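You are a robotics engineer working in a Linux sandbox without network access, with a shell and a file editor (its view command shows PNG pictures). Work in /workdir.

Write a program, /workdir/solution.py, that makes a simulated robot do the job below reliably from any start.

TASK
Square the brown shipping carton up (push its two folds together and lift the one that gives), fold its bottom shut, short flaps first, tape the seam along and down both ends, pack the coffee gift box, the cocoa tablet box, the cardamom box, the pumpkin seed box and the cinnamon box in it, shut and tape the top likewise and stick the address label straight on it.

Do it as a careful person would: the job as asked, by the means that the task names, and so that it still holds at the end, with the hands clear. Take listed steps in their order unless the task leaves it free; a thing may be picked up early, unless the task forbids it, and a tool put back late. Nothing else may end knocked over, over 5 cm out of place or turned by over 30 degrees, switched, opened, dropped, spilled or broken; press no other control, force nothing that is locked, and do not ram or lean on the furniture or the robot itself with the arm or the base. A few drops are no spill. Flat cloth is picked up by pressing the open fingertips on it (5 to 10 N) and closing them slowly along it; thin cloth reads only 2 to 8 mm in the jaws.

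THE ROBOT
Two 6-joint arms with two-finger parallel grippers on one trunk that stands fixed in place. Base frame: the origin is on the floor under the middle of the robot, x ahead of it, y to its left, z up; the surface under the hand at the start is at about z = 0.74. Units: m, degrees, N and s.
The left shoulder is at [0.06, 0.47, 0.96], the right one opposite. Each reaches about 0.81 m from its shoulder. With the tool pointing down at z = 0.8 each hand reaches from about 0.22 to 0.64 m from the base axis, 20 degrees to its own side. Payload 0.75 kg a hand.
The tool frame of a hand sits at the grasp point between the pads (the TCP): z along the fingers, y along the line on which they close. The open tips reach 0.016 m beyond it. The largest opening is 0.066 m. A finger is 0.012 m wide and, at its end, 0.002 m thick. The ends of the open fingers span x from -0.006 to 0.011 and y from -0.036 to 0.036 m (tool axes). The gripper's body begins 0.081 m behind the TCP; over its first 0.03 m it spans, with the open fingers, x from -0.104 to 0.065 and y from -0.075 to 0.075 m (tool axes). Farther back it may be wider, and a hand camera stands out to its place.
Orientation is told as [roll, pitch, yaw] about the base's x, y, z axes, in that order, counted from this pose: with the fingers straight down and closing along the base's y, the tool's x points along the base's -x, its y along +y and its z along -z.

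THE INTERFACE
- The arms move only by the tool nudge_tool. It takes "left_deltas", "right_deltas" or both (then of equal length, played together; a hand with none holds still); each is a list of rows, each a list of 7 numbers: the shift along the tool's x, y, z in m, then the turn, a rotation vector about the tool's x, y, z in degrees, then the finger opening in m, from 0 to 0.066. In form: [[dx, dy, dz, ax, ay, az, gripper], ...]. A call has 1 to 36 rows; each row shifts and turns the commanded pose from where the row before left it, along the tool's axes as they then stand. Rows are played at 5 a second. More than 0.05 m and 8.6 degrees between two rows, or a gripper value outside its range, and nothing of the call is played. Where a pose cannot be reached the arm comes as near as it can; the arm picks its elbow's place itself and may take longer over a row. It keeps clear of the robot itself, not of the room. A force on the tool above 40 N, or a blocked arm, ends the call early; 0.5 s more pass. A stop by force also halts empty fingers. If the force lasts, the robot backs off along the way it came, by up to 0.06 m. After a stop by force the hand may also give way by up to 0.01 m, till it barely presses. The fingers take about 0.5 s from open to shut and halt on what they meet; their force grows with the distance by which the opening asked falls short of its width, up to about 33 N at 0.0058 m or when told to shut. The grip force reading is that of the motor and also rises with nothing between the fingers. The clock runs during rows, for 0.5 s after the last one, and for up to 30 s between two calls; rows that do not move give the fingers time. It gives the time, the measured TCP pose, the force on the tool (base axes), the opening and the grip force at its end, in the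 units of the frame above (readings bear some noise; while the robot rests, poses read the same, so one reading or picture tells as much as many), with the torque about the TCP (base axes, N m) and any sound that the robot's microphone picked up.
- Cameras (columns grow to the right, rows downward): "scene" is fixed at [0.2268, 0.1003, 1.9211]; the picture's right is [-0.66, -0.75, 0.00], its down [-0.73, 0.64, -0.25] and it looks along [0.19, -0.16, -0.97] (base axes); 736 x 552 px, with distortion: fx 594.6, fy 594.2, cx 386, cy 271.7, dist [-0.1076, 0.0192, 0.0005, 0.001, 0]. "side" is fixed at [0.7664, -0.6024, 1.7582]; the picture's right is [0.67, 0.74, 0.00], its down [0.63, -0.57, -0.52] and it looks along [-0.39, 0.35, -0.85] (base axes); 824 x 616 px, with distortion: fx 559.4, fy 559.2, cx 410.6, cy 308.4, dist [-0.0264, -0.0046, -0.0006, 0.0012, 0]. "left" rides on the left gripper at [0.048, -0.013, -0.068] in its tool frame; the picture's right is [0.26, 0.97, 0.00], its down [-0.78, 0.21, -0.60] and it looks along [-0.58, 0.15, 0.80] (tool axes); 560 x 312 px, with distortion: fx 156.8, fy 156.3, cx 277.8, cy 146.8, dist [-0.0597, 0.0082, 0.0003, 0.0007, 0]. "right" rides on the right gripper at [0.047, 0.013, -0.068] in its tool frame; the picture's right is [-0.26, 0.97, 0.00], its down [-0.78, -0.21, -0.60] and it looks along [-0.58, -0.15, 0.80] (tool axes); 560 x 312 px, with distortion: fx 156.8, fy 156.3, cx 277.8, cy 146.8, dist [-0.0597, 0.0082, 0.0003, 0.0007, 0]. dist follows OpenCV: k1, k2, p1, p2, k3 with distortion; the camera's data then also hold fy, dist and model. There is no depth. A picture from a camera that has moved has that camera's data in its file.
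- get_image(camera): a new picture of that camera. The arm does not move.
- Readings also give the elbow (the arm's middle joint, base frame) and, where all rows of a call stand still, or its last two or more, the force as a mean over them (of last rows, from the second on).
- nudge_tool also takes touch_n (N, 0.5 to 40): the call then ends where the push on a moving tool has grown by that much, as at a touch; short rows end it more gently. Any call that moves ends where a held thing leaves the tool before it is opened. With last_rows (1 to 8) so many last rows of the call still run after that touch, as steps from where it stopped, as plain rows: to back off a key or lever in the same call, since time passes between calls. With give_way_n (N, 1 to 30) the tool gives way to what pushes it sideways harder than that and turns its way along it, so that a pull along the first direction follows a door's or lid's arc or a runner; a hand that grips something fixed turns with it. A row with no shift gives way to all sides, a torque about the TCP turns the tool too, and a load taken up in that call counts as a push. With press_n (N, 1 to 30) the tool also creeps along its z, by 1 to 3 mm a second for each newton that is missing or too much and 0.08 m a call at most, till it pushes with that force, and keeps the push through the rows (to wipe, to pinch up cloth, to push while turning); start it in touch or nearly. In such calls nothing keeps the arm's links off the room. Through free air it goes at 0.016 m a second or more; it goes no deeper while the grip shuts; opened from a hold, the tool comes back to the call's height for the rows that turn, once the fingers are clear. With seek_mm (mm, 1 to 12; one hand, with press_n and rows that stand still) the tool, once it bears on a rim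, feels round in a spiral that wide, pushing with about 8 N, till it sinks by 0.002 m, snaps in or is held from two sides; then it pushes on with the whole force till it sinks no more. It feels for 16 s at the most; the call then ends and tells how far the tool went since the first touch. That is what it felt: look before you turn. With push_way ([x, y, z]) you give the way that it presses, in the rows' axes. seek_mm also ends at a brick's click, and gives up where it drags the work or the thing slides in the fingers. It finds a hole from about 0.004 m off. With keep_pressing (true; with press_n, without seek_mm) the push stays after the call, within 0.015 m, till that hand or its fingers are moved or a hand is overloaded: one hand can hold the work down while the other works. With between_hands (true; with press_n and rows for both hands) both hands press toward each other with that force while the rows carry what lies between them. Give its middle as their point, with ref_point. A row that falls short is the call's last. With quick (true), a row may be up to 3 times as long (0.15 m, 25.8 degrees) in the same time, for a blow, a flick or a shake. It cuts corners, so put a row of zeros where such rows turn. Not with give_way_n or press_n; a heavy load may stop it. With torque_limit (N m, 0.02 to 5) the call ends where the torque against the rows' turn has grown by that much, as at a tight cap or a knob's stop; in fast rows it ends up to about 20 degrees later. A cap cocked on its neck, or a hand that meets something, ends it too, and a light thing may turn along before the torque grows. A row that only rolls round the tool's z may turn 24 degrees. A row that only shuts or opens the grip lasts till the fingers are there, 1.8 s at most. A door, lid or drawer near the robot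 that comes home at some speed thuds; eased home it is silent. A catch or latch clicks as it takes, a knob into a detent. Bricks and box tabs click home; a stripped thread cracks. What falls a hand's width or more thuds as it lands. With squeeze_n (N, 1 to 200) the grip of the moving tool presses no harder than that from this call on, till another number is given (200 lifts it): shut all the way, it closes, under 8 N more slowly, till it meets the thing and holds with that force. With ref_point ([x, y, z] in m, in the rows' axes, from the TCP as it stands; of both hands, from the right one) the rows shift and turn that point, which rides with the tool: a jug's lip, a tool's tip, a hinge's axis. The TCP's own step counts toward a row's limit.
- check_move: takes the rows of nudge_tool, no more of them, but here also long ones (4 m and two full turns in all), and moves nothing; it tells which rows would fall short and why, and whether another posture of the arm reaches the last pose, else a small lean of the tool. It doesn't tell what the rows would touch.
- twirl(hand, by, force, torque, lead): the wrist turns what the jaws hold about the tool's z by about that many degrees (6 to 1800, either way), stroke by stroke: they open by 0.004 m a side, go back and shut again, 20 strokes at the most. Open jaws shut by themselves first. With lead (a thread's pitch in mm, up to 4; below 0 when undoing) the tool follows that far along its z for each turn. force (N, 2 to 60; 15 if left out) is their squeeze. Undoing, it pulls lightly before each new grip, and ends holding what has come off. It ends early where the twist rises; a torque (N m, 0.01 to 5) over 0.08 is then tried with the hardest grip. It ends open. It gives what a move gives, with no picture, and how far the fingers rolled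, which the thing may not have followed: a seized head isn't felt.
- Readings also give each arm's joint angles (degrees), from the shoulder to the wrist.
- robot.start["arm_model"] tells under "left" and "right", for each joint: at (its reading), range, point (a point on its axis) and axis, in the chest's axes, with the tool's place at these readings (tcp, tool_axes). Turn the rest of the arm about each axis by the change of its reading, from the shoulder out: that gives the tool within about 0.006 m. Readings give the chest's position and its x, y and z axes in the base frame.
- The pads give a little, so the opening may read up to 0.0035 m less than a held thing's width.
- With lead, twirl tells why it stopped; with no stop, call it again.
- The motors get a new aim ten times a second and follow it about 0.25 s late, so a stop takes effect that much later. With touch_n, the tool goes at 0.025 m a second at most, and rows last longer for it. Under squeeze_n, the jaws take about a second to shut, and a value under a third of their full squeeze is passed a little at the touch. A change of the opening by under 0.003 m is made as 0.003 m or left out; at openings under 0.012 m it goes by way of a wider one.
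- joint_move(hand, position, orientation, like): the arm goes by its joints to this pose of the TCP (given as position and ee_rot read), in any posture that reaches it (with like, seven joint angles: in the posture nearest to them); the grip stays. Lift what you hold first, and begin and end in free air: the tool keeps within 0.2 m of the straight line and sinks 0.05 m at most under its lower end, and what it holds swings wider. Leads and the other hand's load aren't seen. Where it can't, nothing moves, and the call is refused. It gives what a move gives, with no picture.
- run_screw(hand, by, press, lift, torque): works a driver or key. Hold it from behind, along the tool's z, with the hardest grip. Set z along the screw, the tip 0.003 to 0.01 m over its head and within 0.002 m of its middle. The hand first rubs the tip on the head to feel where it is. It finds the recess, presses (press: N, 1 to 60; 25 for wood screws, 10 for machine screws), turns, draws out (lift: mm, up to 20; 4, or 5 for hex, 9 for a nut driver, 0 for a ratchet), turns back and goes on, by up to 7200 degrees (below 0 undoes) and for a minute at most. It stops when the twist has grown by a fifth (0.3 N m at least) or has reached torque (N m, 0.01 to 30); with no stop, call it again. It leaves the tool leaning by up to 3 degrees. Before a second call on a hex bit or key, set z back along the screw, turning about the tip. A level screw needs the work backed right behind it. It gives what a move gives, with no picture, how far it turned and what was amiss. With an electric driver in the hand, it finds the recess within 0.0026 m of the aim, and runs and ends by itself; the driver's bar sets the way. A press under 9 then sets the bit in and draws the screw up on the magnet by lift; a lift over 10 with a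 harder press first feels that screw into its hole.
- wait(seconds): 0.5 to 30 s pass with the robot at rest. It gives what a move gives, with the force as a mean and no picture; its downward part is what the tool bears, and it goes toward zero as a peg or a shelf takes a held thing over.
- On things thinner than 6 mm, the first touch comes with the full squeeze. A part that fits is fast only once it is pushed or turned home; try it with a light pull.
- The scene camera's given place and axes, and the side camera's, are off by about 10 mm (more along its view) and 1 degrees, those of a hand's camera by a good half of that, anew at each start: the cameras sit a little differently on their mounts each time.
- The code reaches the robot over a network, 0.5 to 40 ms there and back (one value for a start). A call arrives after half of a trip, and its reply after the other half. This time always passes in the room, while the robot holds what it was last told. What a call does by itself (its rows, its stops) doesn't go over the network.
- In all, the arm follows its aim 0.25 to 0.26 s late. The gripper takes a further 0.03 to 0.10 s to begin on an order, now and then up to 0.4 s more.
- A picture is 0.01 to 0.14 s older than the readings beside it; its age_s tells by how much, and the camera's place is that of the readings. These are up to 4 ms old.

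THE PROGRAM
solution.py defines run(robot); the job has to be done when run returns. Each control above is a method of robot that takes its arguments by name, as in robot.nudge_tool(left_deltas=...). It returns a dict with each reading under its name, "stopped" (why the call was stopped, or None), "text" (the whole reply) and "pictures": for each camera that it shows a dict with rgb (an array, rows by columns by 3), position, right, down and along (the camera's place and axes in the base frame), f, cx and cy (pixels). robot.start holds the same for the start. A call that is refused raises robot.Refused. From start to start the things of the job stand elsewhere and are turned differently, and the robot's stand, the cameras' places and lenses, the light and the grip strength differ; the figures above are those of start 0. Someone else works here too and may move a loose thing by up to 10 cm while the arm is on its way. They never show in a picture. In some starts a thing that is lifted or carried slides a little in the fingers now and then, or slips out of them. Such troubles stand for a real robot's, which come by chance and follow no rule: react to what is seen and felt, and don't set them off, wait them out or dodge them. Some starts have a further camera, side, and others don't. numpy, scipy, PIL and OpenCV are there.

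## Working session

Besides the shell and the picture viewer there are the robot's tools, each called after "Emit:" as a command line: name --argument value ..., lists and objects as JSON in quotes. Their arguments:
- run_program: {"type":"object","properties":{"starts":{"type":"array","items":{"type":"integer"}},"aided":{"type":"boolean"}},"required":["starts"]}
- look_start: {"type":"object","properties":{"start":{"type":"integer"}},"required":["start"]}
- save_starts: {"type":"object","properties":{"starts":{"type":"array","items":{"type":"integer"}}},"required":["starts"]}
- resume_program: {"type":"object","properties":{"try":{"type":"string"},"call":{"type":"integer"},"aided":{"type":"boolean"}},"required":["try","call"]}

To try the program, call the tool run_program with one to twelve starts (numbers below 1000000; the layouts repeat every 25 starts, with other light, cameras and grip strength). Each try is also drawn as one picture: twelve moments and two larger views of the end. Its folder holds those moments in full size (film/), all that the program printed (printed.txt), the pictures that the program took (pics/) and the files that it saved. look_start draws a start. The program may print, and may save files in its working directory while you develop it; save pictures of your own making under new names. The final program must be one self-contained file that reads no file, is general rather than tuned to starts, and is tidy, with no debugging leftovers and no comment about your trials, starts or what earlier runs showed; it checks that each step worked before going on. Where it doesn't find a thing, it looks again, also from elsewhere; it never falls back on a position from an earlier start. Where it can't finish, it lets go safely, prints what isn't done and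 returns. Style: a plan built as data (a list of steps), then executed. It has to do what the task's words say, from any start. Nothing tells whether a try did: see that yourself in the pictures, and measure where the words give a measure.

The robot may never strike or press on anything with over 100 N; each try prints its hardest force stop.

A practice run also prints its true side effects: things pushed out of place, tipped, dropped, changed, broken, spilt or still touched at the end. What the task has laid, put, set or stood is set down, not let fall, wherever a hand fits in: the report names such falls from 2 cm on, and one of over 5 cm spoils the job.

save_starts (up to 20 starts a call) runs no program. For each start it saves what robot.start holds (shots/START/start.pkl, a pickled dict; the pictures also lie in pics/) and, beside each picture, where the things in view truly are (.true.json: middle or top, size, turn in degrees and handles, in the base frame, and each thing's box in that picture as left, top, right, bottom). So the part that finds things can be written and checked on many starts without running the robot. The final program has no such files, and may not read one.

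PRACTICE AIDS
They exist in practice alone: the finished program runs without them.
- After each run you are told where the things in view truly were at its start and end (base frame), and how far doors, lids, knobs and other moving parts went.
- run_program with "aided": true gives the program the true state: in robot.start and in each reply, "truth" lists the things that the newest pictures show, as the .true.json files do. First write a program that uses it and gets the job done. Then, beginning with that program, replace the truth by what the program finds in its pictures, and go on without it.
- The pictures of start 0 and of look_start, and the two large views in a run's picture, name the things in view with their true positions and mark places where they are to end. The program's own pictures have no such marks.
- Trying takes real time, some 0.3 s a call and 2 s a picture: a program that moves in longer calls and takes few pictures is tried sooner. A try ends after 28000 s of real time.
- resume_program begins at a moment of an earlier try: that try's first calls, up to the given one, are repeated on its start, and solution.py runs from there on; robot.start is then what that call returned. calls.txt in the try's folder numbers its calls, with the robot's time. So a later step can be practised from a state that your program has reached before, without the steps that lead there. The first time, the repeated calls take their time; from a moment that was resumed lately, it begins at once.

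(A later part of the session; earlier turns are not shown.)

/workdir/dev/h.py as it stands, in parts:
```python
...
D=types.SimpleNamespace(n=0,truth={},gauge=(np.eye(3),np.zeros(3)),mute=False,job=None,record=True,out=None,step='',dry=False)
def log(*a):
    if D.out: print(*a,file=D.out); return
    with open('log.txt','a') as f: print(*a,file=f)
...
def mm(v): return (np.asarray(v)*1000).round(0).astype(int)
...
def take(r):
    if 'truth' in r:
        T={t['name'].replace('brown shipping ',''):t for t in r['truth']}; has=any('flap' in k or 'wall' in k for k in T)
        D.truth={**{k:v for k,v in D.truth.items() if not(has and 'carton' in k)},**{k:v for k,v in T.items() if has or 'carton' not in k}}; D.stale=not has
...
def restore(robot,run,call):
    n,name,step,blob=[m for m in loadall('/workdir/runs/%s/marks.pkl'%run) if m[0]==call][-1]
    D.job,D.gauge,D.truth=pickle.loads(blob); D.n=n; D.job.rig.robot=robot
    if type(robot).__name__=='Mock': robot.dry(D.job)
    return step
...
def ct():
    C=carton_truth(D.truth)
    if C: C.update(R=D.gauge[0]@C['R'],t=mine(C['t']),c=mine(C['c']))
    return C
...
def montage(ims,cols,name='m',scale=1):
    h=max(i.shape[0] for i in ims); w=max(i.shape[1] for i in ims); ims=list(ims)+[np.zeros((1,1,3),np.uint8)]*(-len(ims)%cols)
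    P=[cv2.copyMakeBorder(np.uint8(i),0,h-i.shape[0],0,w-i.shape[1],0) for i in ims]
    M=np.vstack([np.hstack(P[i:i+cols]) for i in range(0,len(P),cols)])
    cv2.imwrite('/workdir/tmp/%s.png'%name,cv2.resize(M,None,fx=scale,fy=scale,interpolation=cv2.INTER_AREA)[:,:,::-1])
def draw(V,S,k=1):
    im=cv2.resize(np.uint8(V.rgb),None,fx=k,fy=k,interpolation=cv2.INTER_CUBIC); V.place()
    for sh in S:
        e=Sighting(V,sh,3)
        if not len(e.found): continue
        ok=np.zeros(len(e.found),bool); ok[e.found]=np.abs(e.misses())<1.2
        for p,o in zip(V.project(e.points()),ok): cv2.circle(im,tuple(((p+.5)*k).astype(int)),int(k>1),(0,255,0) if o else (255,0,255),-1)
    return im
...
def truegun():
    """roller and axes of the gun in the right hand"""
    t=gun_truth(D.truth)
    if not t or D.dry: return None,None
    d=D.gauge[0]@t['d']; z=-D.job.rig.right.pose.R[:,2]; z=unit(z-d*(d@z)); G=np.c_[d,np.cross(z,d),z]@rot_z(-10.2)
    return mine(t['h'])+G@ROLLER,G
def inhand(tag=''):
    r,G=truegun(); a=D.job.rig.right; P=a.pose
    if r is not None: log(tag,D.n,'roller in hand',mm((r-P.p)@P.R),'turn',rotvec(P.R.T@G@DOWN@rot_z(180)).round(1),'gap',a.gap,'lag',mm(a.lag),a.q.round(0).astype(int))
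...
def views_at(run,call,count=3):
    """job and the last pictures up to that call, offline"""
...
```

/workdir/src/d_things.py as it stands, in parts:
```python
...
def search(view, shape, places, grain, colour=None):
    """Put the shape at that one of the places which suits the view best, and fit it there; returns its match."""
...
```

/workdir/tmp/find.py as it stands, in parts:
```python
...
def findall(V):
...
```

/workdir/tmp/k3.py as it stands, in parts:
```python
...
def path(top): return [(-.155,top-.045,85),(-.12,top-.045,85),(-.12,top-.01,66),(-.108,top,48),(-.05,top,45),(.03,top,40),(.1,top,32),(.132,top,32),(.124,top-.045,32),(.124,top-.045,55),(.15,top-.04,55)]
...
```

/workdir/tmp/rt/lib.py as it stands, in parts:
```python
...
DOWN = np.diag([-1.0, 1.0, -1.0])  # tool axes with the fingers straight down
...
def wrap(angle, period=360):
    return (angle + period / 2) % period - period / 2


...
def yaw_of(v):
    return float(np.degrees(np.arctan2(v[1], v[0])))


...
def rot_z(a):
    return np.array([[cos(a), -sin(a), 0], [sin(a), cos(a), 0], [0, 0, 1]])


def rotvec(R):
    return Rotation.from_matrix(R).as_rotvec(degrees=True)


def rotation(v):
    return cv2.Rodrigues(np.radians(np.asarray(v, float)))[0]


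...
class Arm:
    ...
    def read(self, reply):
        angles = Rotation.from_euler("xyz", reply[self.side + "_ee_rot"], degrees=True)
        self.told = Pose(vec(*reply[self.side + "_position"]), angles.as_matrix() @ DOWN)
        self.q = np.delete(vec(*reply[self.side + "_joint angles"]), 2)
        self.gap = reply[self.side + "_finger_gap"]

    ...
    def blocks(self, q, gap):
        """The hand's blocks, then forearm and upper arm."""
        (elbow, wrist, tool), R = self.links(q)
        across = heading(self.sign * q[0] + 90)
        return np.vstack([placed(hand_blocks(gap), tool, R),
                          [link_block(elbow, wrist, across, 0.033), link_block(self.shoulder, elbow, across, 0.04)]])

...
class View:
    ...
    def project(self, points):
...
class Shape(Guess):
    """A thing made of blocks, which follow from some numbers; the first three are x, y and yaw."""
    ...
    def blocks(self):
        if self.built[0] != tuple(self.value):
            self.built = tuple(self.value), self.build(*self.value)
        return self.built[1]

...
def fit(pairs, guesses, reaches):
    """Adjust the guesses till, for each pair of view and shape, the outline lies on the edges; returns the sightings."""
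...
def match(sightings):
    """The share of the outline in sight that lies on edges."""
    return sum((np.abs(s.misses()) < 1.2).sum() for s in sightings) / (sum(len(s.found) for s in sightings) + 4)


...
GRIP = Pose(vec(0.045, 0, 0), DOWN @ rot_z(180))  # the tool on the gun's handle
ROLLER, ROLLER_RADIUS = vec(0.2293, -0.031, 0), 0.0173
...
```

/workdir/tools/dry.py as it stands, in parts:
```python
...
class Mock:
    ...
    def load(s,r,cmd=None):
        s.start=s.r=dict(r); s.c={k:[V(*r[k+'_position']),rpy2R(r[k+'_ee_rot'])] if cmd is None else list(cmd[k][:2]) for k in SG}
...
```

```bash
cd /workdir; cat > tools/far.py <<'E'
import glob,re,sys,os
import numpy as np
n=lambda s:[float(x) for x in re.findall(r'-?\d+\.?\d*',s)]
for d in sorted(glob.glob('/workdir/runs/*')):
    if int(os.path.basename(d)[:3])<int(sys.argv[1]) or not os.path.exists(d+'/log.txt'): continue
    L=open(d+'/log.txt').read().split('\n')
    for i,l in enumerate(L):
        if l.startswith('measured'):
            m=re.match(r'measured (\[.*?\]) (\[.*?\]) (\d+) roller in hand (\[.*?\]) turn (\[.*?\])',l)
            if not m: continue
            o=[os.path.basename(d).replace('_start',':'),str((np.array(n(m[1]))-n(m[4])).astype(int).tolist()),'%d'%n(m[4])[0]]
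            for x in L[i+1:i+12]:
                k=re.search(r'want (\[.*?\]) (\d+) true (\[.*?\]) al (\d+) ax (\[.*?\]) lag (\[.*?\]) slid (\[.*?\]).* rips (\d+)',x)
                if k and n(k[1])[0]==-139: t=n(k[3]); g=n(k[6]); o.append('| y%d z%d al%s lag %d,%d s%d r%s'%(t[1],t[2],k[4],g[0],g[2],n(k[7])[0],k[8]))
                if x.startswith('measured'): break
            print(*o)
E
python tools/far.py 86
```

```text
087:11 [10, 1, -1] 180 | y-4 z0 al84 lag -11,-15 s-2 r0 | y-4 z1 al84 lag -12,-14 s-2 r0 | y-3 z0 al83 lag -13,-13 s-2 r0 | y-1 z-1 al82 lag -14,-13 s-2 r0 | y1 z41 al79 lag -14,-17 s-2 r2
088:11 [8, 0, -2] 179 | y-4 z5 al82 lag -8,-9 s-2 r1 | y-4 z51 al80 lag -9,-11 s-2 r3
089:13 [3, 2, 0] 176 | y1 z5 al80 lag -12,-9 s-1 r0 | y2 z40 al78 lag -11,-12 s-1 r2
089:22 [2, 4, -3] 175 | y1 z2 al82 lag -14,-12 s-2 r0 | y5 z37 al80 lag -13,-16 s-2 r1
089:24 [12, -3, 1] 181 | y4 z9 al81 lag -12,-13 s-2 r1 | y5 z45 al79 lag -12,-14 s-2 r3
089:4 [11, -4, 1] 180 | y0 z7 al82 lag -13,-14 s-1 r1 | y-1 z43 al79 lag -12,-16 s-1 r2
089:5 [4, 2, -3] 176 | y6 z3 al80 lag -11,-12 s-2 r0 | y10 z40 al79 lag -10,-13 s-2 r2
090:13 [3, 0, 0] 178 | y0 z5 al81 lag -12,-10 s-1 r0 | y2 z39 al79 lag -12,-14 s-1 r1
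090:13 [3, 0, 3] 175 | y-6 z3 al80 lag -10,-12 s-2 r1 | y-4 z41 al78 lag -9,-12 s-2 r3
090:24 [9, -3, 0] 180 | y7 z10 al79 lag -10,-11 s-2 r1 | y5 z46 al78 lag -10,-14 s-2 r3
090:4 [3, 1, -1] 172 | y3 z2 al82 lag -12,-12 s-1 r0 | y6 z39 al80 lag -12,-13 s-1 r2
090:7 [10, -3, 0] 177 | y-1 z11 al81 lag -14,-9 s-2 r1 | y1 z46 al78 lag -12,-12 s-2 r3
094:22 [9, 2, -5] 176 | y3 z10 al81 lag -12,-14 s-2 r1 | y4 z46 al78 lag -10,-15 s-2 r3
094:22 [2, 2, -5] 175 | y3 z8 al82 lag -13,-8 s-2 r1 | y4 z44 al79 lag -11,-10 s-1 r3
094:22 [10, 0, -4] 176 | y0 z12 al81 lag -12,-12 s-2 r1 | y1 z47 al79 lag -11,-14 s-2 r3
094:24 [11, -2, -1] 177 | y5 z9 al80 lag -12,-14 s-4 r1 | y6 z45 al78 lag -12,-16 s-4 r3
094:24 [11, -3, 0] 181 | y3 z10 al81 lag -11,-14 s-2 r1 | y4 z46 al79 lag -11,-16 s-2 r3
094:24 [12, -3, -1] 176 | y3 z14 al81 lag -12,-10 s-2 r1 | y7 z51 al79 lag -11,-12 s-2 r2
094:4 [4, -2, 1] 172 | y5 z-2 al81 lag -14,-14 s-1 r0 | y8 z33 al79 lag -13,-17 s-1 r1
094:4 [9, -2, -2] 174 | y6 z7 al82 lag -14,-15 s-1 r1 | y7 z42 al80 lag -14,-17 s-1 r3
094:4 [3, -1, -2] 174 | y3 z6 al82 lag -14,-11 s-1 r0 | y5 z41 al79 lag -13,-14 s0 r2
095:4 [8, 0, -2] 175 | y6 z9 al80 lag -12,-12 s-1 r1 | y4 z46 al78 lag -12,-13 s-1 r3
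096:13 [2, -1, 0] 178 | y1 z4 al80 lag -12,-12 s-2 r0 | y2 z40 al78 lag -12,-14 s-2 r2
096:13 [4, 1, -4] 177 | y-2 z7 al82 lag -13,-11 s-2 r2 | y-2 z45 al79 lag -13,-11 s-2 r4
096:13 [3, 2, -1] 179 | y-3 z8 al80 lag -10,-8 s-1 r2 | y-3 z46 al78 lag -9,-10 s-1 r4
096:5 [4, 1, -2] 175 | y7 z8 al81 lag -9,-9 s-1 r1 | y5 z45 al79 lag -9,-10 s-1 r2
096:5 [10, 0, 1] 177 | y-2 z25 al81 lag -10,1 s-1 r1 | y2 z68 al80 lag -4,6 s-1 r2
096:7 [4, 0, -1] 177 | y2 z7 al80 lag -12,-9 s-2 r1 | y4 z42 al78 lag -11,-12 s-2 r2
096:7 [9, -1, -3] 176 | y-4 z9 al81 lag -13,-13 s-2 r2 | y-6 z45 al78 lag -12,-15 s-1 r4
097:13 [-206, 111, 217] 389
098:5 [-281, 65, 92] 465
099:13 [3, 2, -3] 177 | y-2 z9 al80 lag -11,-9 s-2 r2 | y-1 z42 al79 lag -11,-13 s-2 r4
100:0 [3, 2, -4] 175 | y1 z8 al80 lag -12,-10 s-3 r1 | y5 z44 al78 lag -12,-11 s-3 r2
100:0 [5, 0, -1] 173 | y0 z16 al79 lag -11,-3 s-2 r1 | y1 z55 al76 lag -9,-3 s-2 r2
100:1 [9, -3, 0] 179 | y3 z20 al81 lag -9,-2 s-1 r0 | y2 z56 al78 lag -9,-4 s-1 r0 | y7 z0 al80 lag -11,-13 s0 r0 | y9 z36 al78 lag -10,-15 s0 r1
100:1 [8, 0, -2] 179 | y-2 z10 al81 lag -10,-11 s-2 r1 | y-1 z48 al79 lag -9,-13 s-2 r1
100:1 [8, -2, -1] 178 | y-4 z13 al79 lag -8,-9 s-2 r0 | y-5 z49 al78 lag -7,-11 s-2 r1
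100:1 [8, 0, -2] 178 | y-2 z12 al79 lag -8,-10 s-2 r1 | y-2 z47 al77 lag -7,-13 s-2 r1
100:2 [9, -3, 0] 178 | y2 z24 al80 lag -11,1 s-1 r1 | y3 z65 al78 lag -7,5 s-1 r2
100:2 [10, -2, 2] 177 | y2 z23 al79 lag -10,0 s-1 r1 | y4 z64 al77 lag -6,3 s-1 r3
100:5 [11, -2, -2] 178 | y8 z10 al81 lag -11,-13 s-2 r0 | y9 z47 al79 lag -11,-14 s-1 r0 | y13 z1 al80 lag -12,-12 s-1 r0 | y14 z37 al78 lag -11,-14 s-1 r1
```

```bash
cd /workdir; cat > tmp/gaps.py <<'E'
import pickle,sys,re,glob
import numpy as np
def loadall(f):
    o=[]; f=open(f,'rb')
    try:
        while 1: o.append(pickle.load(f))
    except EOFError: return o
for run in sys.argv[1:]:
    R={n:r for n,k,r in loadall('runs/%s/replies.pkl'%run)}
    print(run); c=0
    for l in open('runs/%s/log.txt'%run):
        k=re.search(r'(\d+) want (\[.*?\]) (\d+) true (\[.*?\]) al (\d+) ax (\[.*?\]) lag (\[.*?\]) slid (\[.*?\]).* rips (\d+)',l)
        if k and k[2].startswith(('[-139','[-159','[-120')):
            r=R[int(k[1])]; c+=1
            if c<8: print('  ',k[1],k[2],k[4],'al',k[5],'ax',k[6],'lag',k[7],'rips',k[9],'gap',r['right_finger_gap'],'grip',r['right_grip_force'],'F',r['right_contact_force'],'T',r['right_ft_torque'],'q',np.round(r['right_joint angles']).astype(int))
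E
python tmp/gaps.py 100_start1 100_start5 100_start2 096_start7 094_start4 087_start11; grep -n "GUN" src/d_things.py
```

```text
100_start1
   145 [-139   10] [-137    3   20] al 81 ax [-2 -1] lag [-9 -5 -2] rips 0 gap 0.0248 grip 20.0 F [19.4, 4.0, -6.4] T [-0.28, -0.65, 0.37] q [ 24  26   0  85 -73 -44  67]
   146 [-139   48] [-138    2   56] al 78 ax [-2 -1] lag [-9 -5 -4] rips 0 gap 0.025 grip 20.1 F [7.9, 0.1, -7.8] T [-0.25, -0.49, 0.29] q [ 25  23   0  82 -78 -42  73]
   147 [-159   46] [-158    3   56] al 85 ax [-2 -2] lag [ 2 -4  7] rips 0 gap 0.0218 grip 19.9 F [-15.1, -4.8, -5.8] T [0.07, 0.14, -0.18] q [ 21  28   0  74 -82 -46  71]
   151 [-139   10] [-135    7    0] al 80 ax [-2 -1] lag [-11  -2 -13] rips 0 gap 0.0267 grip 20.3 F [19.6, 2.9, -6.2] T [-0.39, -0.77, 0.26] q [ 25  27   0  86 -72 -44  69]
   152 [-139   48] [-137    9   36] al 78 ax [-2 -1] lag [-10  -2 -15] rips 1 gap 0.0267 grip 20.0 F [4.2, -2.8, -11.4] T [-0.11, -0.58, 0.19] q [ 26  24   0  83 -77 -42  75]
   153 [-120   66] [-133   10   63] al 76 ax [-3 -3] lag [ -5   1 -10] rips 0 gap 0.0237 grip 19.5 F [4.5, -0.1, -8.1] T [0.04, -0.02, 0.21] q [ 26  20   0  83 -80 -40  68]
   398 [-139   10] [-138   -2   10] al 81 ax [-1  1] lag [-10  -3 -11] rips 1 gap 0.0252 grip 19.6 F [14.3, 2.9, -10.9] T [-0.03, -0.72, 0.11] q [ 24  32   0  94 -59 -52  47]
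100_start5
   145 [-139   10] [-138    8   10] al 81 ax [-1  0] lag [-11  -2 -13] rips 0 gap 0.0248 grip 20.9 F [18.5, 4.9, -8.0] T [-0.28, -0.67, 0.29] q [ 24  31   0  81 -70 -52  64]
   146 [-139   48] [-139    9   47] al 79 ax [-1  1] lag [-11   0 -14] rips 0 gap 0.0248 grip 20.9 F [5.7, -0.9, -10.0] T [-0.07, -0.52, 0.12] q [ 25  28   0  79 -74 -49  69]
   147 [-159   46] [-158    5   52] al 85 ax [-2  0] lag [-1 -1  1] rips 0 gap 0.0218 grip 21.1 F [-14.4, -4.7, -4.9] T [0.06, 0.18, -0.21] q [ 21  33   0  70 -79 -53  69]
   151 [-139   10] [-138   13    1] al 80 ax [-1 -2] lag [-12  -4 -12] rips 0 gap 0.0261 grip 20.7 F [19.2, 3.9, -8.0] T [-0.23, -0.91, 0.29] q [ 25  30   0  84 -68 -51  65]
   152 [-139   48] [-137   14   37] al 78 ax [-1 -2] lag [-11  -3 -14] rips 1 gap 0.0261 grip 21.2 F [5.9, -1.0, -10.7] T [-0.15, -0.71, 0.25] q [ 26  27   0  82 -72 -48  70]
   153 [-120   66] [-132   17   64] al 76 ax [-3 -3] lag [-6  2 -9] rips 0 gap 0.0234 grip 20.9 F [7.1, 2.4, -9.3] T [0.1, -0.03, 0.17] q [ 26  24   0  80 -75 -48  64]
100_start2
   164 [-139   10] [-139    2   24] al 80 ax [ 4 -2] lag [-11  -7   1] rips 1 gap 0.0244 grip 29.0 F [20.4, 4.7, -8.7] T [-0.34, -0.87, 0.35] q [ 27  26   0  88 -63 -43  51]
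   165 [-139   48] [-134    3   65] al 78 ax [ 3 -3] lag [-7 -7  5] rips 2 gap 0.0248 grip 29.1 F [2.4, -1.5, -9.1] T [-0.19, -0.47, -0.13] q [ 28  22   0  86 -68 -40  57]
   166 [-120   66] [-94   8  83] al 85 ax [ 2 -3] lag [ 0 -2  2] rips 0 gap 0.0218 grip 29.0 F [15.0, 7.7, -4.8] T [0.16, 0.13, 0.15] q [ 30  20   0  87 -69 -39  52]
   256 [-139   10] [-139    2   23] al 79 ax [ 2 -1] lag [-10  -6   0] rips 1 gap 0.0244 grip 29.4 F [20.2, 4.2, -6.8] T [-0.29, -0.91, 0.33] q [ 26  28   0  84 -68 -44  55]
   257 [-139   48] [-135    4   64] al 77 ax [ 2 -2] lag [-6 -6  3] rips 3 gap 0.0248 grip 29.4 F [2.6, -1.7, -10.3] T [-0.18, -0.44, -0.11] q [ 27  24   0  83 -72 -42  61]
   258 [-120   66] [-95   7  82] al 85 ax [ 1 -2] lag [ 0 -1  2] rips 0 gap 0.0218 grip 29.0 F [13.9, 7.3, -5.7] T [0.2, 0.15, 0.16] q [ 28  22   0  83 -74 -41  56]
096_start7
   147 [-139   10] [-140    2    7] al 80 ax [ 2 -1] lag [-12  -4  -9] rips 1 gap 0.0242 grip 30.2 F [20.0, 3.3, -8.9] T [-0.36, -1.01, 0.29] q [ 24  27   0  91 -56 -49  48]
   148 [-139   48] [-138    4   42] al 78 ax [ 2 -1] lag [-11  -3 -12] rips 2 gap 0.0244 grip 29.6 F [6.1, -2.2, -12.7] T [-0.09, -0.91, 0.21] q [ 24  23   0  90 -59 -46  52]
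   149 [-120   66] [-129    5   70] al 75 ax [ 0 -1] lag [-3  1 -7] rips 0 gap 0.0234 grip 29.5 F [4.7, 0.5, -8.8] T [0.1, -0.1, 0.21] q [ 26  20   0  90 -62 -44  49]
   382 [-139   10] [-138   -4    9] al 81 ax [1 0] lag [-13  -8 -13] rips 2 gap 0.0242 grip 30.0 F [17.5, 2.1, -10.9] T [-0.37, -0.98, 0.16] q [ 22  35   0  95 -54 -58  40]
   383 [-139   48] [-139   -6   45] al 78 ax [1 1] lag [-12  -7 -15] rips 4 gap 0.0245 grip 30.1 F [9.1, -2.2, -11.4] T [-0.17, -0.91, 0.04] q [ 23  30   0  96 -56 -55  42]
   384 [-120   66] [-97   1  70] al 85 ax [-2  0] lag [ -2   0 -10] rips 1 gap 0.0217 grip 30.1 F [14.1, 4.9, -7.8] T [0.29, 0.09, 0.17] q [ 24  26   0  97 -58 -54  39]
094_start4
   143 [-139   10] [-138    5   -2] al 81 ax [0 0] lag [-14  -4 -14] rips 0 gap 0.0242 grip 33.2 F [20.6, 4.4, -8.5] T [-0.33, -1.07, 0.38] q [ 26  29   0  86 -66 -42  57]
   144 [-139   48] [-137    8   33] al 79 ax [-1 -1] lag [-13  -3 -17] rips 1 gap 0.0242 grip 33.3 F [7.5, -1.5, -10.6] T [-0.15, -0.81, 0.29] q [ 27  25   0  84 -70 -39  62]
   145 [-120   66] [-137   11   57] al 74 ax [-2 -1] lag [ -6   2 -14] rips 0 gap 0.0236 grip 33.1 F [11.8, 4.9, -6.5] T [0.07, -0.23, 0.25] q [ 29  22   0  84 -73 -37  58]
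   228 [-139   10] [-138    6    7] al 82 ax [-1 -2] lag [-14  -4 -15] rips 1 gap 0.0239 grip 32.7 F [19.8, 4.2, -7.5] T [-0.41, -0.97, 0.37] q [ 24  31   0  82 -69 -47  60]
   229 [-139   48] [-137    7   42] al 80 ax [-1 -2] lag [-14  -2 -17] rips 3 gap 0.0242 grip 32.7 F [6.9, -1.9, -11.9] T [-0.09, -0.86, 0.29] q [ 25  28   0  80 -74 -44  66]
   230 [-120   66] [-105    9   71] al 84 ax [-2 -3] lag [-5  1 -8] rips 0 gap 0.0217 grip 33.2 F [12.5, 5.6, -4.2] T [0.17, 0.17, 0.06] q [ 26  24   0  81 -76 -43  63]
   316 [-139   10] [-137    3    6] al 82 ax [ 0 -1] lag [-14  -4 -11] rips 0 gap 0.0242 grip 33.4 F [18.9, 3.1, -7.9] T [-0.17, -0.92, 0.24] q [ 23  32   0  82 -68 -50  59]
087_start11
   149 [-139    8] [-138   -4    0] al 84 ax [1 0] lag [-11  -3 -15] rips 0 gap 0.0227 grip 27.8 F [18.8, 4.9, -8.4] T [-0.18, -0.75, 0.35] q [ 30  33   0  80 -64 -44  54]
   150 [-139    8] [-138   -4    1] al 84 ax [1 0] lag [-12  -4 -14] rips 0 gap 0.0234 grip 27.6 F [18.3, 5.3, -8.3] T [-0.25, -0.85, 0.32] q [ 30  33   0  81 -63 -44  55]
   151 [-139    8] [-139   -3    0] al 83 ax [ 1 -1] lag [-13  -4 -13] rips 0 gap 0.0238 grip 27.5 F [18.7, 5.6, -8.6] T [-0.25, -0.87, 0.36] q [ 30  33   0  82 -62 -44  55]
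   152 [-139    8] [-139   -1   -1] al 82 ax [ 1 -2] lag [-14  -5 -13] rips 0 gap 0.0243 grip 28.3 F [18.2, 5.7, -7.3] T [-0.43, -0.86, 0.12] q [ 30  32   0  82 -62 -44  56]
   153 [-139   46] [-139    1   41] al 79 ax [ 1 -2] lag [-14  -2 -17] rips 2 gap 0.0251 grip 28.4 F [8.0, -1.7, -11.9] T [-0.14, -0.92, 0.29] q [ 32  28   0  80 -68 -40  64]
81:GUN_REDS = np.array([span((-0.062, -0.01, -0.0135), (0.062, 0.01, 0.0135)), *disc_blocks(vec(0.1245, 0.024, 0.023), 0.0385, 0.001)])
82:GUN_TAPE = np.array([span((0.17, -0.044, -0.024), (0.246, -0.012, 0.024)), *disc_blocks(vec(0.1245, 0.024, 0), 0.054, 0.024)])
83:GUN_BULK = np.array([GUN_REDS[0], span((0.07, -0.028, -0.029), (0.178, 0.076, 0.029)), span((0.178, -0.04, -0.029), (0.242, 0.01, 0.029))])
84:GUN_LEVEL = TABLE + 0.029
87:def lying_gun(x, y, yaw, blocks=GUN_REDS):
88:    return placed(blocks, vec(x, y, GUN_LEVEL), rot_z(yaw))
```

```bash
cd /workdir; cat > tools/gunhand.py <<'E'
"""python tools/gunhand.py run from to: the gun in the hand, call by call"""
import sys
exec(open('/workdir/dev/h.py').read())
run,a,b=sys.argv[1],int(sys.argv[2]),int(sys.argv[3])
D.record=False; D.out=sys.stdout
restore(None,run,max(m[0] for m in loadall('/workdir/runs/%s/marks.pkl'%run) if m[0]<a)); job=D.job
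for n,k,r in loadall('/workdir/runs/%s/replies.pkl'%run):
    if not r or n>b or n<a-30: continue
    take(r)
    if 'left_position' not in r: continue
    for arm in job.rig.arms.values(): arm.read(r)
    if n<a: continue
    ro,G=truegun(); P=job.rig.right.pose; C=ct(); site=job.site; M=np.array([site.along,site.across,Z])
    if ro is None: continue
    print(n,k[:5],'hand',mm((ro-P.p)@P.R),'turn',rotvec(P.R.T@G@DOWN@rot_z(180)).round().astype(int),'gap',job.rig.right.gap,'roller',mm(M@(ro-site.centre)-Z*site.level),'tcp',mm(M@(P.p-site.centre))[:2],'z',np.degrees(M@P.R[:,2])[[0,2]].round().astype(int),*( ['slid',mm(M@(C['c']-site.centre))[:2],'%.0f'%wrap(yaw_of(C['R'][:,1])-site.yaw,180),*['%.0f'%v for k_,v in sorted(C['fl'].items()) if k_[0] in 'fb' and v>20]] if C else []),'L',mm(M@(job.rig.left.tips-site.centre)-Z*site.level),*re.findall(r'heard: (.*)',r['text']),(r.get('stopped') or '')[:40])
E
python tools/gunhand.py 100_start5 141 200 | sed -E 's/ +/ /g; s/\[ /[/g' | cut -c1-170
```

```text
142 nudge hand [179 30 -3] turn [0 2 0] gap 0.0218 roller [-156 -4 13] tcp [-170 -4] z [1 1] slid [-2 -1] -0 90 89 L [28 -5 55] 
143 nudge hand [179 29 -5] turn [0 2 0] gap 0.0218 roller [-157 -6 9] tcp [-172 -5] z [2 1] slid [-2 -1] -0 90 89 L [28 -5 55] 
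144 nudge hand [178 30 -3] turn [0 2 0] gap 0.0218 roller [-157 -5 11] tcp [-173 -3] z [2 1] slid [-2 -1] -0 90 89 L [28 -5 55] 
145 nudge hand [184 -10 1] turn [0 0 -12] gap 0.0248 roller [-140 3 10] tcp [-140 2] z [1 0] slid [-2 -1] -0 90 89 L [28 -5 55] 
146 nudge hand [184 -11 0] turn [0 1 -13] gap 0.0248 roller [-140 3 47] tcp [-134 3] z [1 0] slid [-1 -1] -0 90 89 L [28 -5 55] 
147 nudge hand [183 29 1] turn [0 0 0] gap 0.0218 roller [-160 -1 52] tcp [-173 -3] z [2 1] slid [-1 -1] -0 90 89 L [28 -5 55] 
148 nudge hand [184 28 1] turn [0 0 0] gap 0.0218 roller [-163 -1 6] tcp [-174 -4] z [2 1] slid [-1 -1] -0 90 89 L [28 -5 55] 
149 nudge hand [184 27 1] turn [0 0 -1] gap 0.0218 roller [-156 4 2] tcp [-170 0] z [2 1] slid [-1 -1] -0 90 89 L [28 -5 55] 
150 nudge hand [184 28 2] turn [0 0 0] gap 0.0218 roller [-159 2 3] tcp [-173 -3] z [2 1] slid [-1 -1] -0 90 89 L [28 -5 55] 
151 nudge hand [190 -24 6] turn [-1 -2 -16] gap 0.0261 roller [-139 8 1] tcp [-135 1] z [1 0] slid [-1 -1] -0 90 89 L [28 -5 55] 
152 nudge hand [191 -25 6] turn [-1 -2 -16] gap 0.0261 roller [-138 9 37] tcp [-128 2] z [1 0] slid [-1 -1] -0 90 89 L [28 -5 55] rip 
153 nudge hand [194 6 8] turn [-1 -2 -7] gap 0.0234 roller [-133 12 64] tcp [-116 2] z [1 0] slid [-1 -1] -0 90 89 L [28 -5 55] 
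154 nudge hand [194 27 14] turn [-1 -4 -1] gap 0.0218 roller [-105 17 73] tcp [-112 3] z [2 0] slid [-1 -1] -0 90 89 L [28 -5 55] 
155 nudge hand [193 29 15] turn [-1 -4 0] gap 0.0218 roller [-106 18 72] tcp [-99 1] z [2 0] slid [-1 -1] -0 90 89 L [28 -5 55] 
156 nudge hand [193 28 14] turn [-1 -4 0] gap 0.0218 roller [-107 18 72] tcp [-93 -6] z [2 3] slid [-2 0] 0 90 89 L [28 -5 55] 
157 nudge hand [193 29 14] turn [-1 -4 0] gap 0.0218 roller [-87 17 72] tcp [-73 -6] z [2 3] slid [-2 0] 0 90 89 L [28 -5 55] 
158 nudge hand [193 29 15] turn [-1 -4 0] gap 0.0218 roller [-83 19 72] tcp [-71 -5] z [2 3] slid [-2 -1] 0 90 65 L [36 0 84] 
159 nudge hand [194 28 16] turn [-1 -4 0] gap 0.0218 roller [-83 19 72] tcp [-70 -5] z [2 3] slid [-2 -1] -0 90 52 L [20 65 86] 
160 nudge hand [193 29 15] turn [-1 -4 0] gap 0.0218 roller [-82 19 72] tcp [-70 -5] z [2 2] slid [-2 -1] -0 90 52 L [15 63 53] 
161 nudge hand [194 26 12] turn [-1 -3 -1] gap 0.0218 roller [-35 19 72] tcp [11 -2] z [2 2] slid [-2 -1] -0 90 52 L [15 63 53] snap 
162 nudge hand [196 12 12] turn [-1 -3 -5] gap 0.0224 roller [14 22 71] tcp [115 4] z [2 1] slid [-2 -1] -0 90 52 L [15 63 53] 
163 nudge hand [196 11 13] turn [-1 -3 -5] gap 0.0228 roller [62 22 71] tcp [196 6] z [2 1] slid [-2 -1] -0 90 52 L [15 63 53] 
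165 nudge hand [197 9 14] turn [-1 -4 -6] gap 0.0228 roller [93 25 72] tcp [242 8] z [2 1] slid [-2 -1] -0 90 52 L [15 63 53] 
166 nudge hand [197 10 12] turn [-1 -3 -5] gap 0.0228 roller [113 22 71] tcp [263 9] z [2 0] slid [-2 -1] -0 90 52 L [15 63 53] 
167 nudge hand [194 33 12] turn [0 -3 1] gap 0.0221 roller [153 22 52] tcp [287 13] z [1 -1] slid [-2 -1] -0 90 52 L [15 63 53] 
168 nudge hand [194 34 13] turn [-1 -3 2] gap 0.0221 roller [148 25 45] tcp [292 14] z [1 -1] slid [-2 -1] -0 90 52 L [15 63 53] 
169 nudge hand [192 49 10] turn [0 -3 6] gap 0.0231 roller [139 19 23] tcp [279 10] z [2 -1] slid [-2 -1] -0 90 52 L [15 63 53] 
170 nudge hand [190 55 12] turn [0 -3 8] gap 0.0238 roller [138 21 22] tcp [279 9] z [2 -1] slid [-2 -1] -0 90 52 L [15 63 53] 
171 nudge hand [188 64 9] turn [0 -2 11] gap 0.0244 roller [139 19 21] tcp [280 10] z [2 -1] slid [-2 -1] -0 90 52 L [15 63 53] 
172 nudge hand [186 71 9] turn [0 -2 13] gap 0.0251 roller [139 19 19] tcp [280 10] z [2 -1] slid [-2 -1] 0 90 52 L [15 63 53] 
173 nudge hand [183 81 8] turn [0 -2 16] gap 0.0261 roller [139 18 18] tcp [279 9] z [2 -1] slid [-2 -1] 0 90 52 L [15 63 53] 
174 nudge hand [181 86 6] turn [0 -1 17] gap 0.0267 roller [137 16 9] tcp [279 9] z [2 0] slid [-2 -1] 0 90 52 L [15 63 53] rip 
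175 nudge hand [177 91 4] turn [0 -1 19] gap 0.0277 roller [137 15 9] tcp [280 9] z [3 -1] slid [-2 -1] 0 90 52 L [15 63 53] 
176 nudge hand [173 99 3] turn [0 0 22] gap 0.0284 roller [138 14 8] tcp [280 9] z [3 -1] slid [-3 0] 0 90 52 L [15 63 54] 
177 nudge hand [171 102 4] turn [0 -1 23] gap 0.029 roller [138 14 7] tcp [280 9] z [3 -1] slid [-3 0] 0 90 52 L [14 63 54] 
178 nudge hand [171 102 4] turn [0 -1 23] gap 0.029 roller [135 15 -3] tcp [280 9] z [3 -1] slid [-5 1] 1 90 52 L [13 65 53] 
179 nudge hand [171 101 5] turn [0 -1 23] gap 0.029 roller [134 14 -3] tcp [264 12] z [2 -2] slid [-5 1] 1 90 52 L [13 65 54] 
180 nudge hand [171 102 5] turn [0 -1 23] gap 0.029 roller [134 15 -3] tcp [242 12] z [2 -1] slid [-5 1] 1 90 52 L [13 65 54] 
181 nudge hand [171 101 4] turn [0 -1 22] gap 0.029 roller [134 15 -2] tcp [229 11] z [3 -1] slid [-5 1] 1 90 52 L [13 65 53] snap 
182 nudge hand [176 93 6] turn [0 -1 20] gap 0.0274 roller [177 16 109] tcp [248 13] z [2 -1] slid [-5 1] 1 90 52 L [13 64 54] 
183 nudge hand [176 93 5] turn [0 -1 20] gap 0.0274 roller [177 16 110] tcp [248 13] z [2 -1] slid [4 6] 2 53 52 L [62 109 120] 
184 nudge hand [176 92 5] turn [0 -1 19] gap 0.0274 roller [177 16 114] tcp [248 13] z [2 -1] slid [5 6] 2 53 52 L [406 500 190] 
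185 nudge hand [193 52 20] turn [-1 -6 7] gap 0.0231 roller [-18 -97 123] tcp [-35 -118] z [0 0] slid [-65 -29] 23 53 52 L [407 499 190] 
186 nudge hand [198 38 11] turn [0 -3 2] gap 0.0221 roller [-188 -168 39] tcp [-203 -201] z [-44 -1] slid [-65 -29] 23 53 52 L [407 499 189] 
187 joint hand [198 36 12] turn [-1 -3 1] gap 0.0218 roller [-194 -166 298] tcp [-210 -195] z [-44 -2] slid [-65 -29] 23 53 52 L [407 499 189] 
188 nudge hand [201 29 12] turn [-1 -3 0] gap 0.0218 roller [-168 -240 -56] tcp [-113 -271] z [21 0] slid [-65 -29] 23 53 52 L [407 498 189] 
189 nudge hand [200 30 12] turn [-1 -4 0] gap 0.0218 roller [-165 -231 -72] tcp [-108 -266] z [23 0] slid [-65 -29] 23 53 52 L [407 498 189] 
190 nudge hand [201 30 13] turn [-1 -4 0] gap 0.0218 roller [-159 -228 -74] tcp [-103 -264] z [23 0] slid [-65 -29] 23 53 52 L [407 498 189] 
191 nudge hand [201 30 11] turn [-1 -3 1] gap 0.0218 roller [-162 -230 -73] tcp [-105 -265] z [23 0] slid [-65 -29] 23 53 52 L [408 498 189] 
192 nudge hand [202 31 -14] turn [1 3 0] gap 0.0218 roller [-320 -139 -105] tcp [-126 -184] z [15 -55] slid [-65 -26] 24 52 L [408 498 189] 
193 nudge hand [203 31 -6] turn [0 1 0] gap 0.0218 roller [-321 -138 -108] tcp [-123 -185] z [1 -57] slid [-64 -26] 24 52 L [408 498 189] 
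194 nudge hand [202 33 -2] turn [0 0 1] gap 0.0548 roller [-321 -138 -108] tcp [-123 -184] z [1 -57] slid [-64 -26] 24 52 L [408 498 189] 
195 nudge hand [202 35 118] turn [0 0 1] gap 0.0548 roller [-321 -138 -108] tcp [-124 -183] z [0 -57] slid [-65 -26] 24 53 52 L [408 498 189] 
196 nudge hand [-219 490 336] turn [7 -4 147] gap 0.0657 roller [-321 -137 -99] tcp [23 -565] z [-9 -57] slid [-65 -26] 24 53 52 L [408 498 189] 
198 nudge hand [-219 491 336] turn [7 -4 147] gap 0.0657 roller [-321 -137 -99] tcp [24 -565] z [-9 -57] slid [-65 -26] 24 53 52 L [408 498 189] 
199 nudge hand [-227 -337 319] turn [0 0 -115] gap 0.0657 roller [-321 -138 -107] tcp [22 -343] z [0 -57] slid [-64 -27] 24 53 52 L [246 280 198] 
```

```bash
cd /workdir; cat src/c_sight.py | sed -n 1,281p
```

```text
# --------------------------------------------------------------------------- pictures

WORK_AREA = grid(np.arange(0.3, 0.72, 0.01), np.arange(-0.65, 0.65, 0.01), [TABLE])


def covers(blocks, eye, rays):
    """Whether each ray from the eye meets any of the blocks."""
    hit = np.zeros(len(rays), bool)
    for centre, inverse in zip(blocks[:, 0], np.linalg.inv(blocks[:, 1:])):
        start, way = ((eye - centre) @ inverse)[:, None], inverse.T @ rays.T + 1e-12
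        one, other = (-1 - start) / way, (1 - start) / way
        hit |= np.maximum(np.minimum(one, other).max(0), 0) < np.maximum(one, other).min(0)
    return hit


class View:
    """One picture, its camera, and its colours told relative to the blue of the table."""

    def __init__(self, picture, arm, guesses):
        self.rgb = picture["rgb"].astype(np.float32)
        self.focal = vec(picture["f"], picture.get("fy", picture["f"]))
        self.centre = vec(picture["cx"], picture["cy"])
        self.dist = vec(*picture.get("dist", [0] * 5))
        self.given = Pose(vec(*picture["position"]), np.array([picture["right"], picture["down"], picture["along"]]).T)
        self.arm, self.guesses = arm, guesses
        if arm:
            self.told, self.q, self.gap = arm.told, arm.q, arm.gap
            self.given = Pose((self.given.p - arm.told.p) @ arm.told.R, arm.told.R.T @ self.given.R)
        self.state = self.tool = self.eye = self.axes = self.colours = None
        self.shades = {}
        self.place()

    def place(self):
        """Put the camera where the guesses have it: the first moves it on its mount, the last with its hand."""
        state = np.concatenate([guess.value for guess in self.guesses])
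        if not np.array_equal(state, self.state):
            self.state, self.eye, self.axes = state, self.given.p + state[:3], rotation(state[3:6]) @ self.given.R
            if self.arm:
                p, R, _ = self.arm.corrected(self.told, self.q)
                self.tool = Pose(p + state[-6:-3], rotation(state[-3:]) @ R)
                self.eye, self.axes = self.tool.p + self.tool.R @ self.eye, self.tool.R @ self.axes

    def project(self, points):
        local = (points - self.eye) @ self.axes
        x, y = np.clip(local[..., :2] / np.maximum(local[..., 2:], 1e-3), -3.5, 3.5).T
        k1, k2, p1, p2, k3 = self.dist
        r = x * x + y * y
        radial = 1 + r * (k1 + r * (k2 + r * k3))
        return np.array([x * radial + 2 * p1 * x * y + p2 * (r + 2 * x * x),
                         y * radial + p1 * (r + 2 * y * y) + 2 * p2 * x * y]).T * self.focal + self.centre

    def rays(self, pixels):
        ideal = ((np.asarray(pixels, float) - self.centre) / self.focal).reshape(-1, 1, 2)
        plain = cv2.undistortPointsIter(ideal, np.eye(3), self.dist, None, None, (cv2.TERM_CRITERIA_COUNT, 20, 0))
        return np.insert(plain[:, 0], 2, 1, axis=1) @ self.axes.T

    def sample(self, image, pixels):
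        """The image's values at pixels, given as an array of rows of points."""
        parts = [cv2.remap(image, np.float32(pixels[at:at + 30000]), None, cv2.INTER_LINEAR) for at in range(0, len(pixels), 30000)]
        return np.concatenate(parts) if parts else np.zeros(pixels.shape[:2] + image.shape[2:])

    def hide(self, blocks):
        """Note which pixels the blocks stand before."""
        height, width = self.rgb.shape[:2]
        pixels = grid(np.arange(2, height, 4), np.arange(2, width, 4))[:, ::-1]
        covered = covers(blocks, self.eye, self.rays(pixels)).reshape(len(range(2, height, 4)), -1)
        clear = cv2.resize(np.float32(~covered), (width, height))
        clear[[0, -1]] = clear[:, [0, -1]] = 0
        self.shades["clear"] = cv2.erode(np.float32(clear > 0.5), np.ones((7, 7)))

    def shows(self, points):
        ahead = (points - self.eye) @ self.axes[:, 2] > 0.02
        return ahead & (self.sample(self.shades["clear"], self.project(points)[:, None])[:, 0] > 0.5)

    def balance(self, table=None):
        """Tell each pixel's log red and log blue over green and its light relative to the table's; returns these."""
        logs = np.log(cv2.GaussianBlur(self.rgb, (0, 0), 0.7) + 8)
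        colours = np.dstack([logs[..., 0] - logs[..., 1], logs[..., 2] - logs[..., 1], logs.mean(2)])
        shown = WORK_AREA[self.shows(WORK_AREA)]
        if len(shown) > 100:
            seen = self.sample(colours, self.project(shown)[:, None])[:, 0]
            seen = seen[seen[:, 2] > np.percentile(seen[:, 2], 90) - 0.8]
            blueness = seen[:, 1] - seen[:, 0]
            if table is None:
                table = np.median(seen[blueness > np.percentile(blueness, 85) - 0.15], axis=0)
            alike = seen[np.linalg.norm(seen[:, :2] - table[:2], axis=1) < 0.12]
            if len(alike) > 30:
                table = vec(*table[:2], np.median(alike[:, 2]))
        self.colours = np.float32(colours - table)
        return table

    def shade(self, name):
        """How much each pixel is of the named colour, from 0 to 1."""
        if name not in self.shades:
            self.shades[name] = 1 - self.shade(name[4:]) if name.startswith("not ") \
                else np.float32(COLOURS[name](*self.colours.transpose(2, 0, 1)))
        return self.shades[name]


COLOURS = {
    "table": lambda red, blue, light: (ramp(np.abs(red - blue + 0.04 + 0.05 * light), 0.2, 0.13) * ramp(np.abs(red + blue), 0.17, 0.09)
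                                       * ramp(light, -1.4, -1.1)),
    "card": lambda red, blue, light: (ramp(red - blue, 0.3, 0.45) * ramp(red - blue, 1.6, 1.35) * ramp(red, -0.05, 0.05)
                                      * ramp(blue + 0.6 * red, 0.05, -0.05) * ramp(light, -1.5, -1.2)),
    "red": lambda red, blue, light: ramp(red + 0.6 * blue, 0.35, 0.55),
    "tape": lambda red, blue, light: ramp(red - blue, 0.85, 1.15),
    "dark": lambda red, blue, light: ramp(light, -0.55, -0.85),
    "white": lambda red, blue, light: ramp(light, -0.25, 0.05) * ramp(red - blue, 0.06, 0.12) * ramp(red - blue, 0.62, 0.5),
}


class Shape(Guess):
    """A thing made of blocks, which follow from some numbers; the first three are x, y and yaw."""

    def __init__(self, build, colours, value, spread):
        super().__init__(value, spread)
        self.build, self.colours, self.built = build, colours, (None, None)

    @property
    def blocks(self):
        if self.built[0] != tuple(self.value):
            self.built = tuple(self.value), self.build(*self.value)
        return self.built[1]

    @property
    def centre(self):
        return flat(self.value)

    @property
    def yaw(self):
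        return self.value[2]

    def outline(self, view, spacing=0.008):
        """A function that gives points along its outline in the view; their tangents, and the way outward."""
        blocks, index, local, along = self.blocks, [], [], []
        for number, lengths in enumerate(np.linalg.norm(blocks[:, 1:], axis=2)):
            for axis, count in enumerate((2 * lengths / spacing).astype(int)):
                for corner in ((1, 1), (1, -1), (-1, 1), (-1, -1)):
                    local += [(1, *corner[:axis], (2 * k + 1) / count - 1, *corner[axis:]) for k in range(count)]
                index += [number] * 4 * count
                along += [axis + 1] * 4 * count
        index, local = np.array(index), np.array(local)
        points, tangents = np.einsum("nk,nkd->nd", local, blocks[index]), blocks[index, along]
        rays = points - view.eye
        aside = np.cross(rays, tangents)
        aside /= np.linalg.norm(aside, axis=1)[:, None]
        hair = aside * np.linalg.norm(rays, axis=1)[:, None] * 0.4 / view.focal[0]
        this, that = covers(blocks, view.eye, rays + hair), covers(blocks, view.eye, rays - hair)
        keep = (this != that) & view.shows(points)
        index, local = index[keep], local[keep]
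        return (lambda: np.einsum("nk,nkd->nd", local, self.blocks[index]), tangents[keep],
                np.where(this[:, None], -aside, aside)[keep])


class Fingers:
    """The outline of the open fingers in their own hand's camera, the nearer finger first."""
    colours = ("dark", "not dark")
    CORNERS = np.array([[(0.0143, 0.0415, -0.009), (0.0084, 0.0325, TIP), (-0.0028, 0.033, TIP), (-0.017, 0.0368, -0.024)],
                        [(0.0155, -0.0352, -0.009), (0.008, -0.0325, TIP), (-0.0024, -0.033, TIP), (-0.0016, -0.0267, -0.024)]])

    def outline(self, view):
        corners, steps = self.CORNERS * (1, view.arm.sign, 1), np.r_[0:0.9:12j, 1.25:1.75:4j, 2.08:2.99:14j]
        tangents = np.diff(corners, axis=1)[:, steps.astype(int)]
        points = corners[:, steps.astype(int)] + tangents * (steps % 1)[:, None]
        outward = points - corners.mean(1, keepdims=True)
        return (lambda: view.tool.p + points.reshape(-1, 3) @ view.tool.R.T,
                tangents.reshape(-1, 3) @ view.tool.R.T, outward.reshape(-1, 3) @ view.tool.R.T)


class Sighting:
    """The places where a view shows the edges of a shape, looked for within reach pixels of its outline."""

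    def __init__(self, view, shape, reach):
        view.place()
        self.view, self.shape = view, shape
        self.points, tangents, outward = shape.outline(view)
        self.found = np.zeros(len(tangents), bool)
        self.normals = self.places = np.zeros((0, 2))
        if len(tangents):
            pixels, ahead, beside = (view.project(self.points() + 0.002 * way) for way in (0, tangents, outward))
            normals = (ahead - pixels)[:, ::-1] * (1, -1)
            normals *= (np.sign((normals * (beside - pixels)).sum(1)) / (np.linalg.norm(normals, axis=1) + 1e-12))[:, None]
            self.look_along(pixels, normals, reach)

    def look_along(self, pixels, normals, reach):
        view, offsets = self.view, np.arange(-reach - 5, reach + 5.1, 0.5)
        lines = pixels[:, None] + offsets[:, None] * normals[:, None]
        inside, outside = (ndimage.uniform_filter1d(view.sample(view.shade(name), lines), 5, axis=1)
                           for name in self.shape.colours)
        merit = inside[:, 5:-15] * outside[:, 16:-4] * (1 - 0.5 * outside[:, 5:-15])
        best = np.argmax(merit * (1 - 0.25 * np.abs(offsets[10:-10]) / reach)
                         + 0.1 * (outside[:, 12:-8] - outside[:, 8:-12]), axis=1)
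        places = pixels + offsets[best + 10, None] * normals
        for _ in range(2):
            profile = view.sample(view.rgb, places[:, None] + np.arange(-3, 3.1, 0.5)[:, None] * normals[:, None])
            profile -= profile[:, -2:].mean(1, keepdims=True)
            contrast = profile[:, :2].mean(1)
            share = np.einsum("nkc,nc->nk", profile, contrast) / ((contrast ** 2).sum(1)[:, None] + 1)
            places += (0.5 * np.clip(share, 0, 1).sum(1, keepdims=True) - 3.25) * normals
        self.found = (merit[np.arange(len(best)), best] > 0.45) & (np.linalg.norm(contrast, axis=1) > 12)
        self.normals, self.places = normals[self.found], places[self.found]

    def misses(self):
        """By how many pixels the outline lies outside the edges found for it."""
        self.view.place()
        return ((self.view.project(self.points()[self.found]) - self.places) * self.normals).sum(1)


def fit(pairs, guesses, reaches):
    """Adjust the guesses till, for each pair of view and shape, the outline lies on the edges; returns the sightings."""
    columns = [(guess, k) for guess in guesses for k in np.flatnonzero(guess.spread)]
    spread = vec(*(guess.spread[k] for guess, k in columns))
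    for reach in reaches:
        sightings = [Sighting(view, shape, reach) for view, shape in pairs]
        for scale in (reach / 3, reach / 6):
            misses = [sighting.misses() for sighting in sightings]
            slopes = [np.zeros((len(part), len(columns))) for part in misses]
            for column, (guess, k) in enumerate(columns):
                guess.value[k] += 0.01 * guess.spread[k]
                for sighting, part, slope in zip(sightings, misses, slopes):
                    if len(part) and (guess is sighting.shape or guess in sighting.view.guesses):
                        slope[:, column] = (sighting.misses() - part) / 0.01
                guess.value[k] -= 0.01 * guess.spread[k]
            misses, slopes = np.concatenate(misses), np.vstack(slopes)
            drift, step = vec(*(guess.value[k] - guess.prior[k] for guess, k in columns)) / spread, 0 * spread
            for _ in range(5):
                weighted = slopes.T / (1 + ((misses + slopes @ step) / max(scale, 0.5)) ** 2) / max(reach / 4, 1) ** 2
                step = -np.linalg.solve(weighted @ slopes + np.eye(len(columns)), weighted @ misses + drift)
            for (guess, k), change in zip(columns, step * spread):
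                guess.value[k] += change
    return sightings


def match(sightings):
    """The share of the outline in sight that lies on edges."""
    return sum((np.abs(s.misses()) < 1.2).sum() for s in sightings) / (sum(len(s.found) for s in sightings) + 4)


def laid(points, places):
    """For each place (x, y, yaw) the points turned and shifted to it."""
    spots = (points[:, 0] + 1j * points[:, 1]) * np.exp(1j * np.radians(places[:, 2:])) + places[:, :1] + 1j * places[:, 1:2]
    return np.dstack([spots.real, spots.imag, np.broadcast_to(points[:, 2], spots.shape)])


def evidence(view, name, points):
    """How much the view has the colour at rows of points, on average for each row; hidden points count as a third."""
    clear = view.shades["clear"]
    return view.sample(view.shade(name) * clear + (1 - clear) / 3 - 1 / 3, view.project(points)).mean(1) + 1 / 3


def likelihoods(view, shape, places, grain):
    """For each place, how well the colours on both sides of the shape's outline suit its standing there."""
    shown, view.shades["clear"] = view.shades["clear"], np.ones_like(view.shades["clear"])
    points, _, outward = shape.outline(view)
    view.shades["clear"] = shown
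    every = max(len(outward) // 40, 1)
    return sum(evidence(view, name, laid(((points() + way * grain * outward - shape.centre) @ rot_z(shape.yaw))[::every], places))
               for name, way in zip(shape.colours, (-1, 1))) / 2


class Eyes:
    """Takes pictures and keeps what is known of the cameras."""

    def __init__(self, rig):
        self.rig = rig
        self.scene = Guess([0] * 6, [0.008, 0.008, 0.012, 0.7, 0.7, 0.7])
        self.tables = {}  # the table's colour in each camera

    def look(self, camera="scene"):
        return self.view(camera, self.rig.call("get_image", camera=camera)["pictures"][camera])

    def view(self, camera, picture):
        own = self.rig.arms.get(camera)
        slack = Guess([0] * 6, [0.0007] * 3 + [0.12] * 3)
        view = View(picture, own, [own.mount, own.offsets, own.seat, slack] if own else [self.scene])
        view.hide(np.vstack([arm.blocks(arm.q, arm.gap)[np.r_[:6, 11] if arm is own else slice(None)]
                             for arm in self.rig.arms.values()]))
        self.tables[camera] = view.balance(self.tables.get(camera))
        return view
```

```bash
cd /workdir; cat > tmp/slipfit.py <<'E'
exec(open('/workdir/dev/h.py').read())
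ims=[]
for run,call in (('100_start2',160),('096_start13',None),('100_start5',141),('100_start0',None)):
    if not call: call=int([re.search(r'\] (\d+) roller',l)[1] for l in open('/workdir/runs/%s/log.txt'%run) if l.startswith('measured')][0])
    job,V=views_at(run,call,2)
    gun = Shape(partial(held_gun, job.rig.right.pose), ("tape", "not tape"), (0, 0, 0, 0, 3, 0), (0.007, 0.003, 0.004, 1, 5, 2))
    S=fit([(v,gun) for v in V],[gun],(24,12,5,3)); print(run,gun.value,mm((rotation(gun.value[3:]) @ (gun.value[:3] - GRIP.p + ROLLER)) @ GRIP.R)); inhand()
    a=draw(V[0],[gun],4); c=(V[0].project(gun.blocks[:,0]).mean(0)*4).astype(int); a=a[max(c[1]-200,0):c[1]+200,max(c[0]-200,0):c[0]+200]
    b=draw(V[1],[gun],3); c=(V[1].project(gun.blocks[:,0]).mean(0)*3).astype(int); b=b[max(c[1]-250,0):c[1]+300,max(c[0]-200,0):c[0]+200]
    ims.append((a,b))
montage([i[0] for i in ims]+[i[1] for i in ims],4)
E
python tmp/slipfit.py
```

```text
100_start2 [ 0.0024  0.0025 -0.0061 -2.5569 -1.0496  0.5116] [187  27   1]
 156 roller in hand [178  30   1] turn [ 0.2  0.9 -0.1] gap 0.0218 lag [ 59 199  41] [ 22  34  59 -90 -46  77]
096_start13 [-0.0037  0.     -0.0033 -0.0993 -1.5034 -0.3611] [180  32  -2]
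 133 roller in hand [178  33  -2] turn [0.3 2.  0.3] gap 0.0218 lag [ 60 184  46] [ 21  32  61 -86 -47  79]
100_start5 [ 0.0043  0.0014  0.004   1.8595 -1.0397  0.2508] [189  29  -6]
 136 roller in hand [178  31  -4] turn [0.3 1.9 0.3] gap 0.0218 lag [ 62 185  43] [ 20  34  59 -88 -50  83]
100_start0 [-0.0062 -0.0003 -0.008   0.5587 -4.1122 -0.6737] [178  33  -4]
 172 roller in hand [175  31   0] turn [ 0.4  2.2 -0.4] gap 0.0217 lag [ 52 180  53] [ 21  30  65 -86 -48  76]
```

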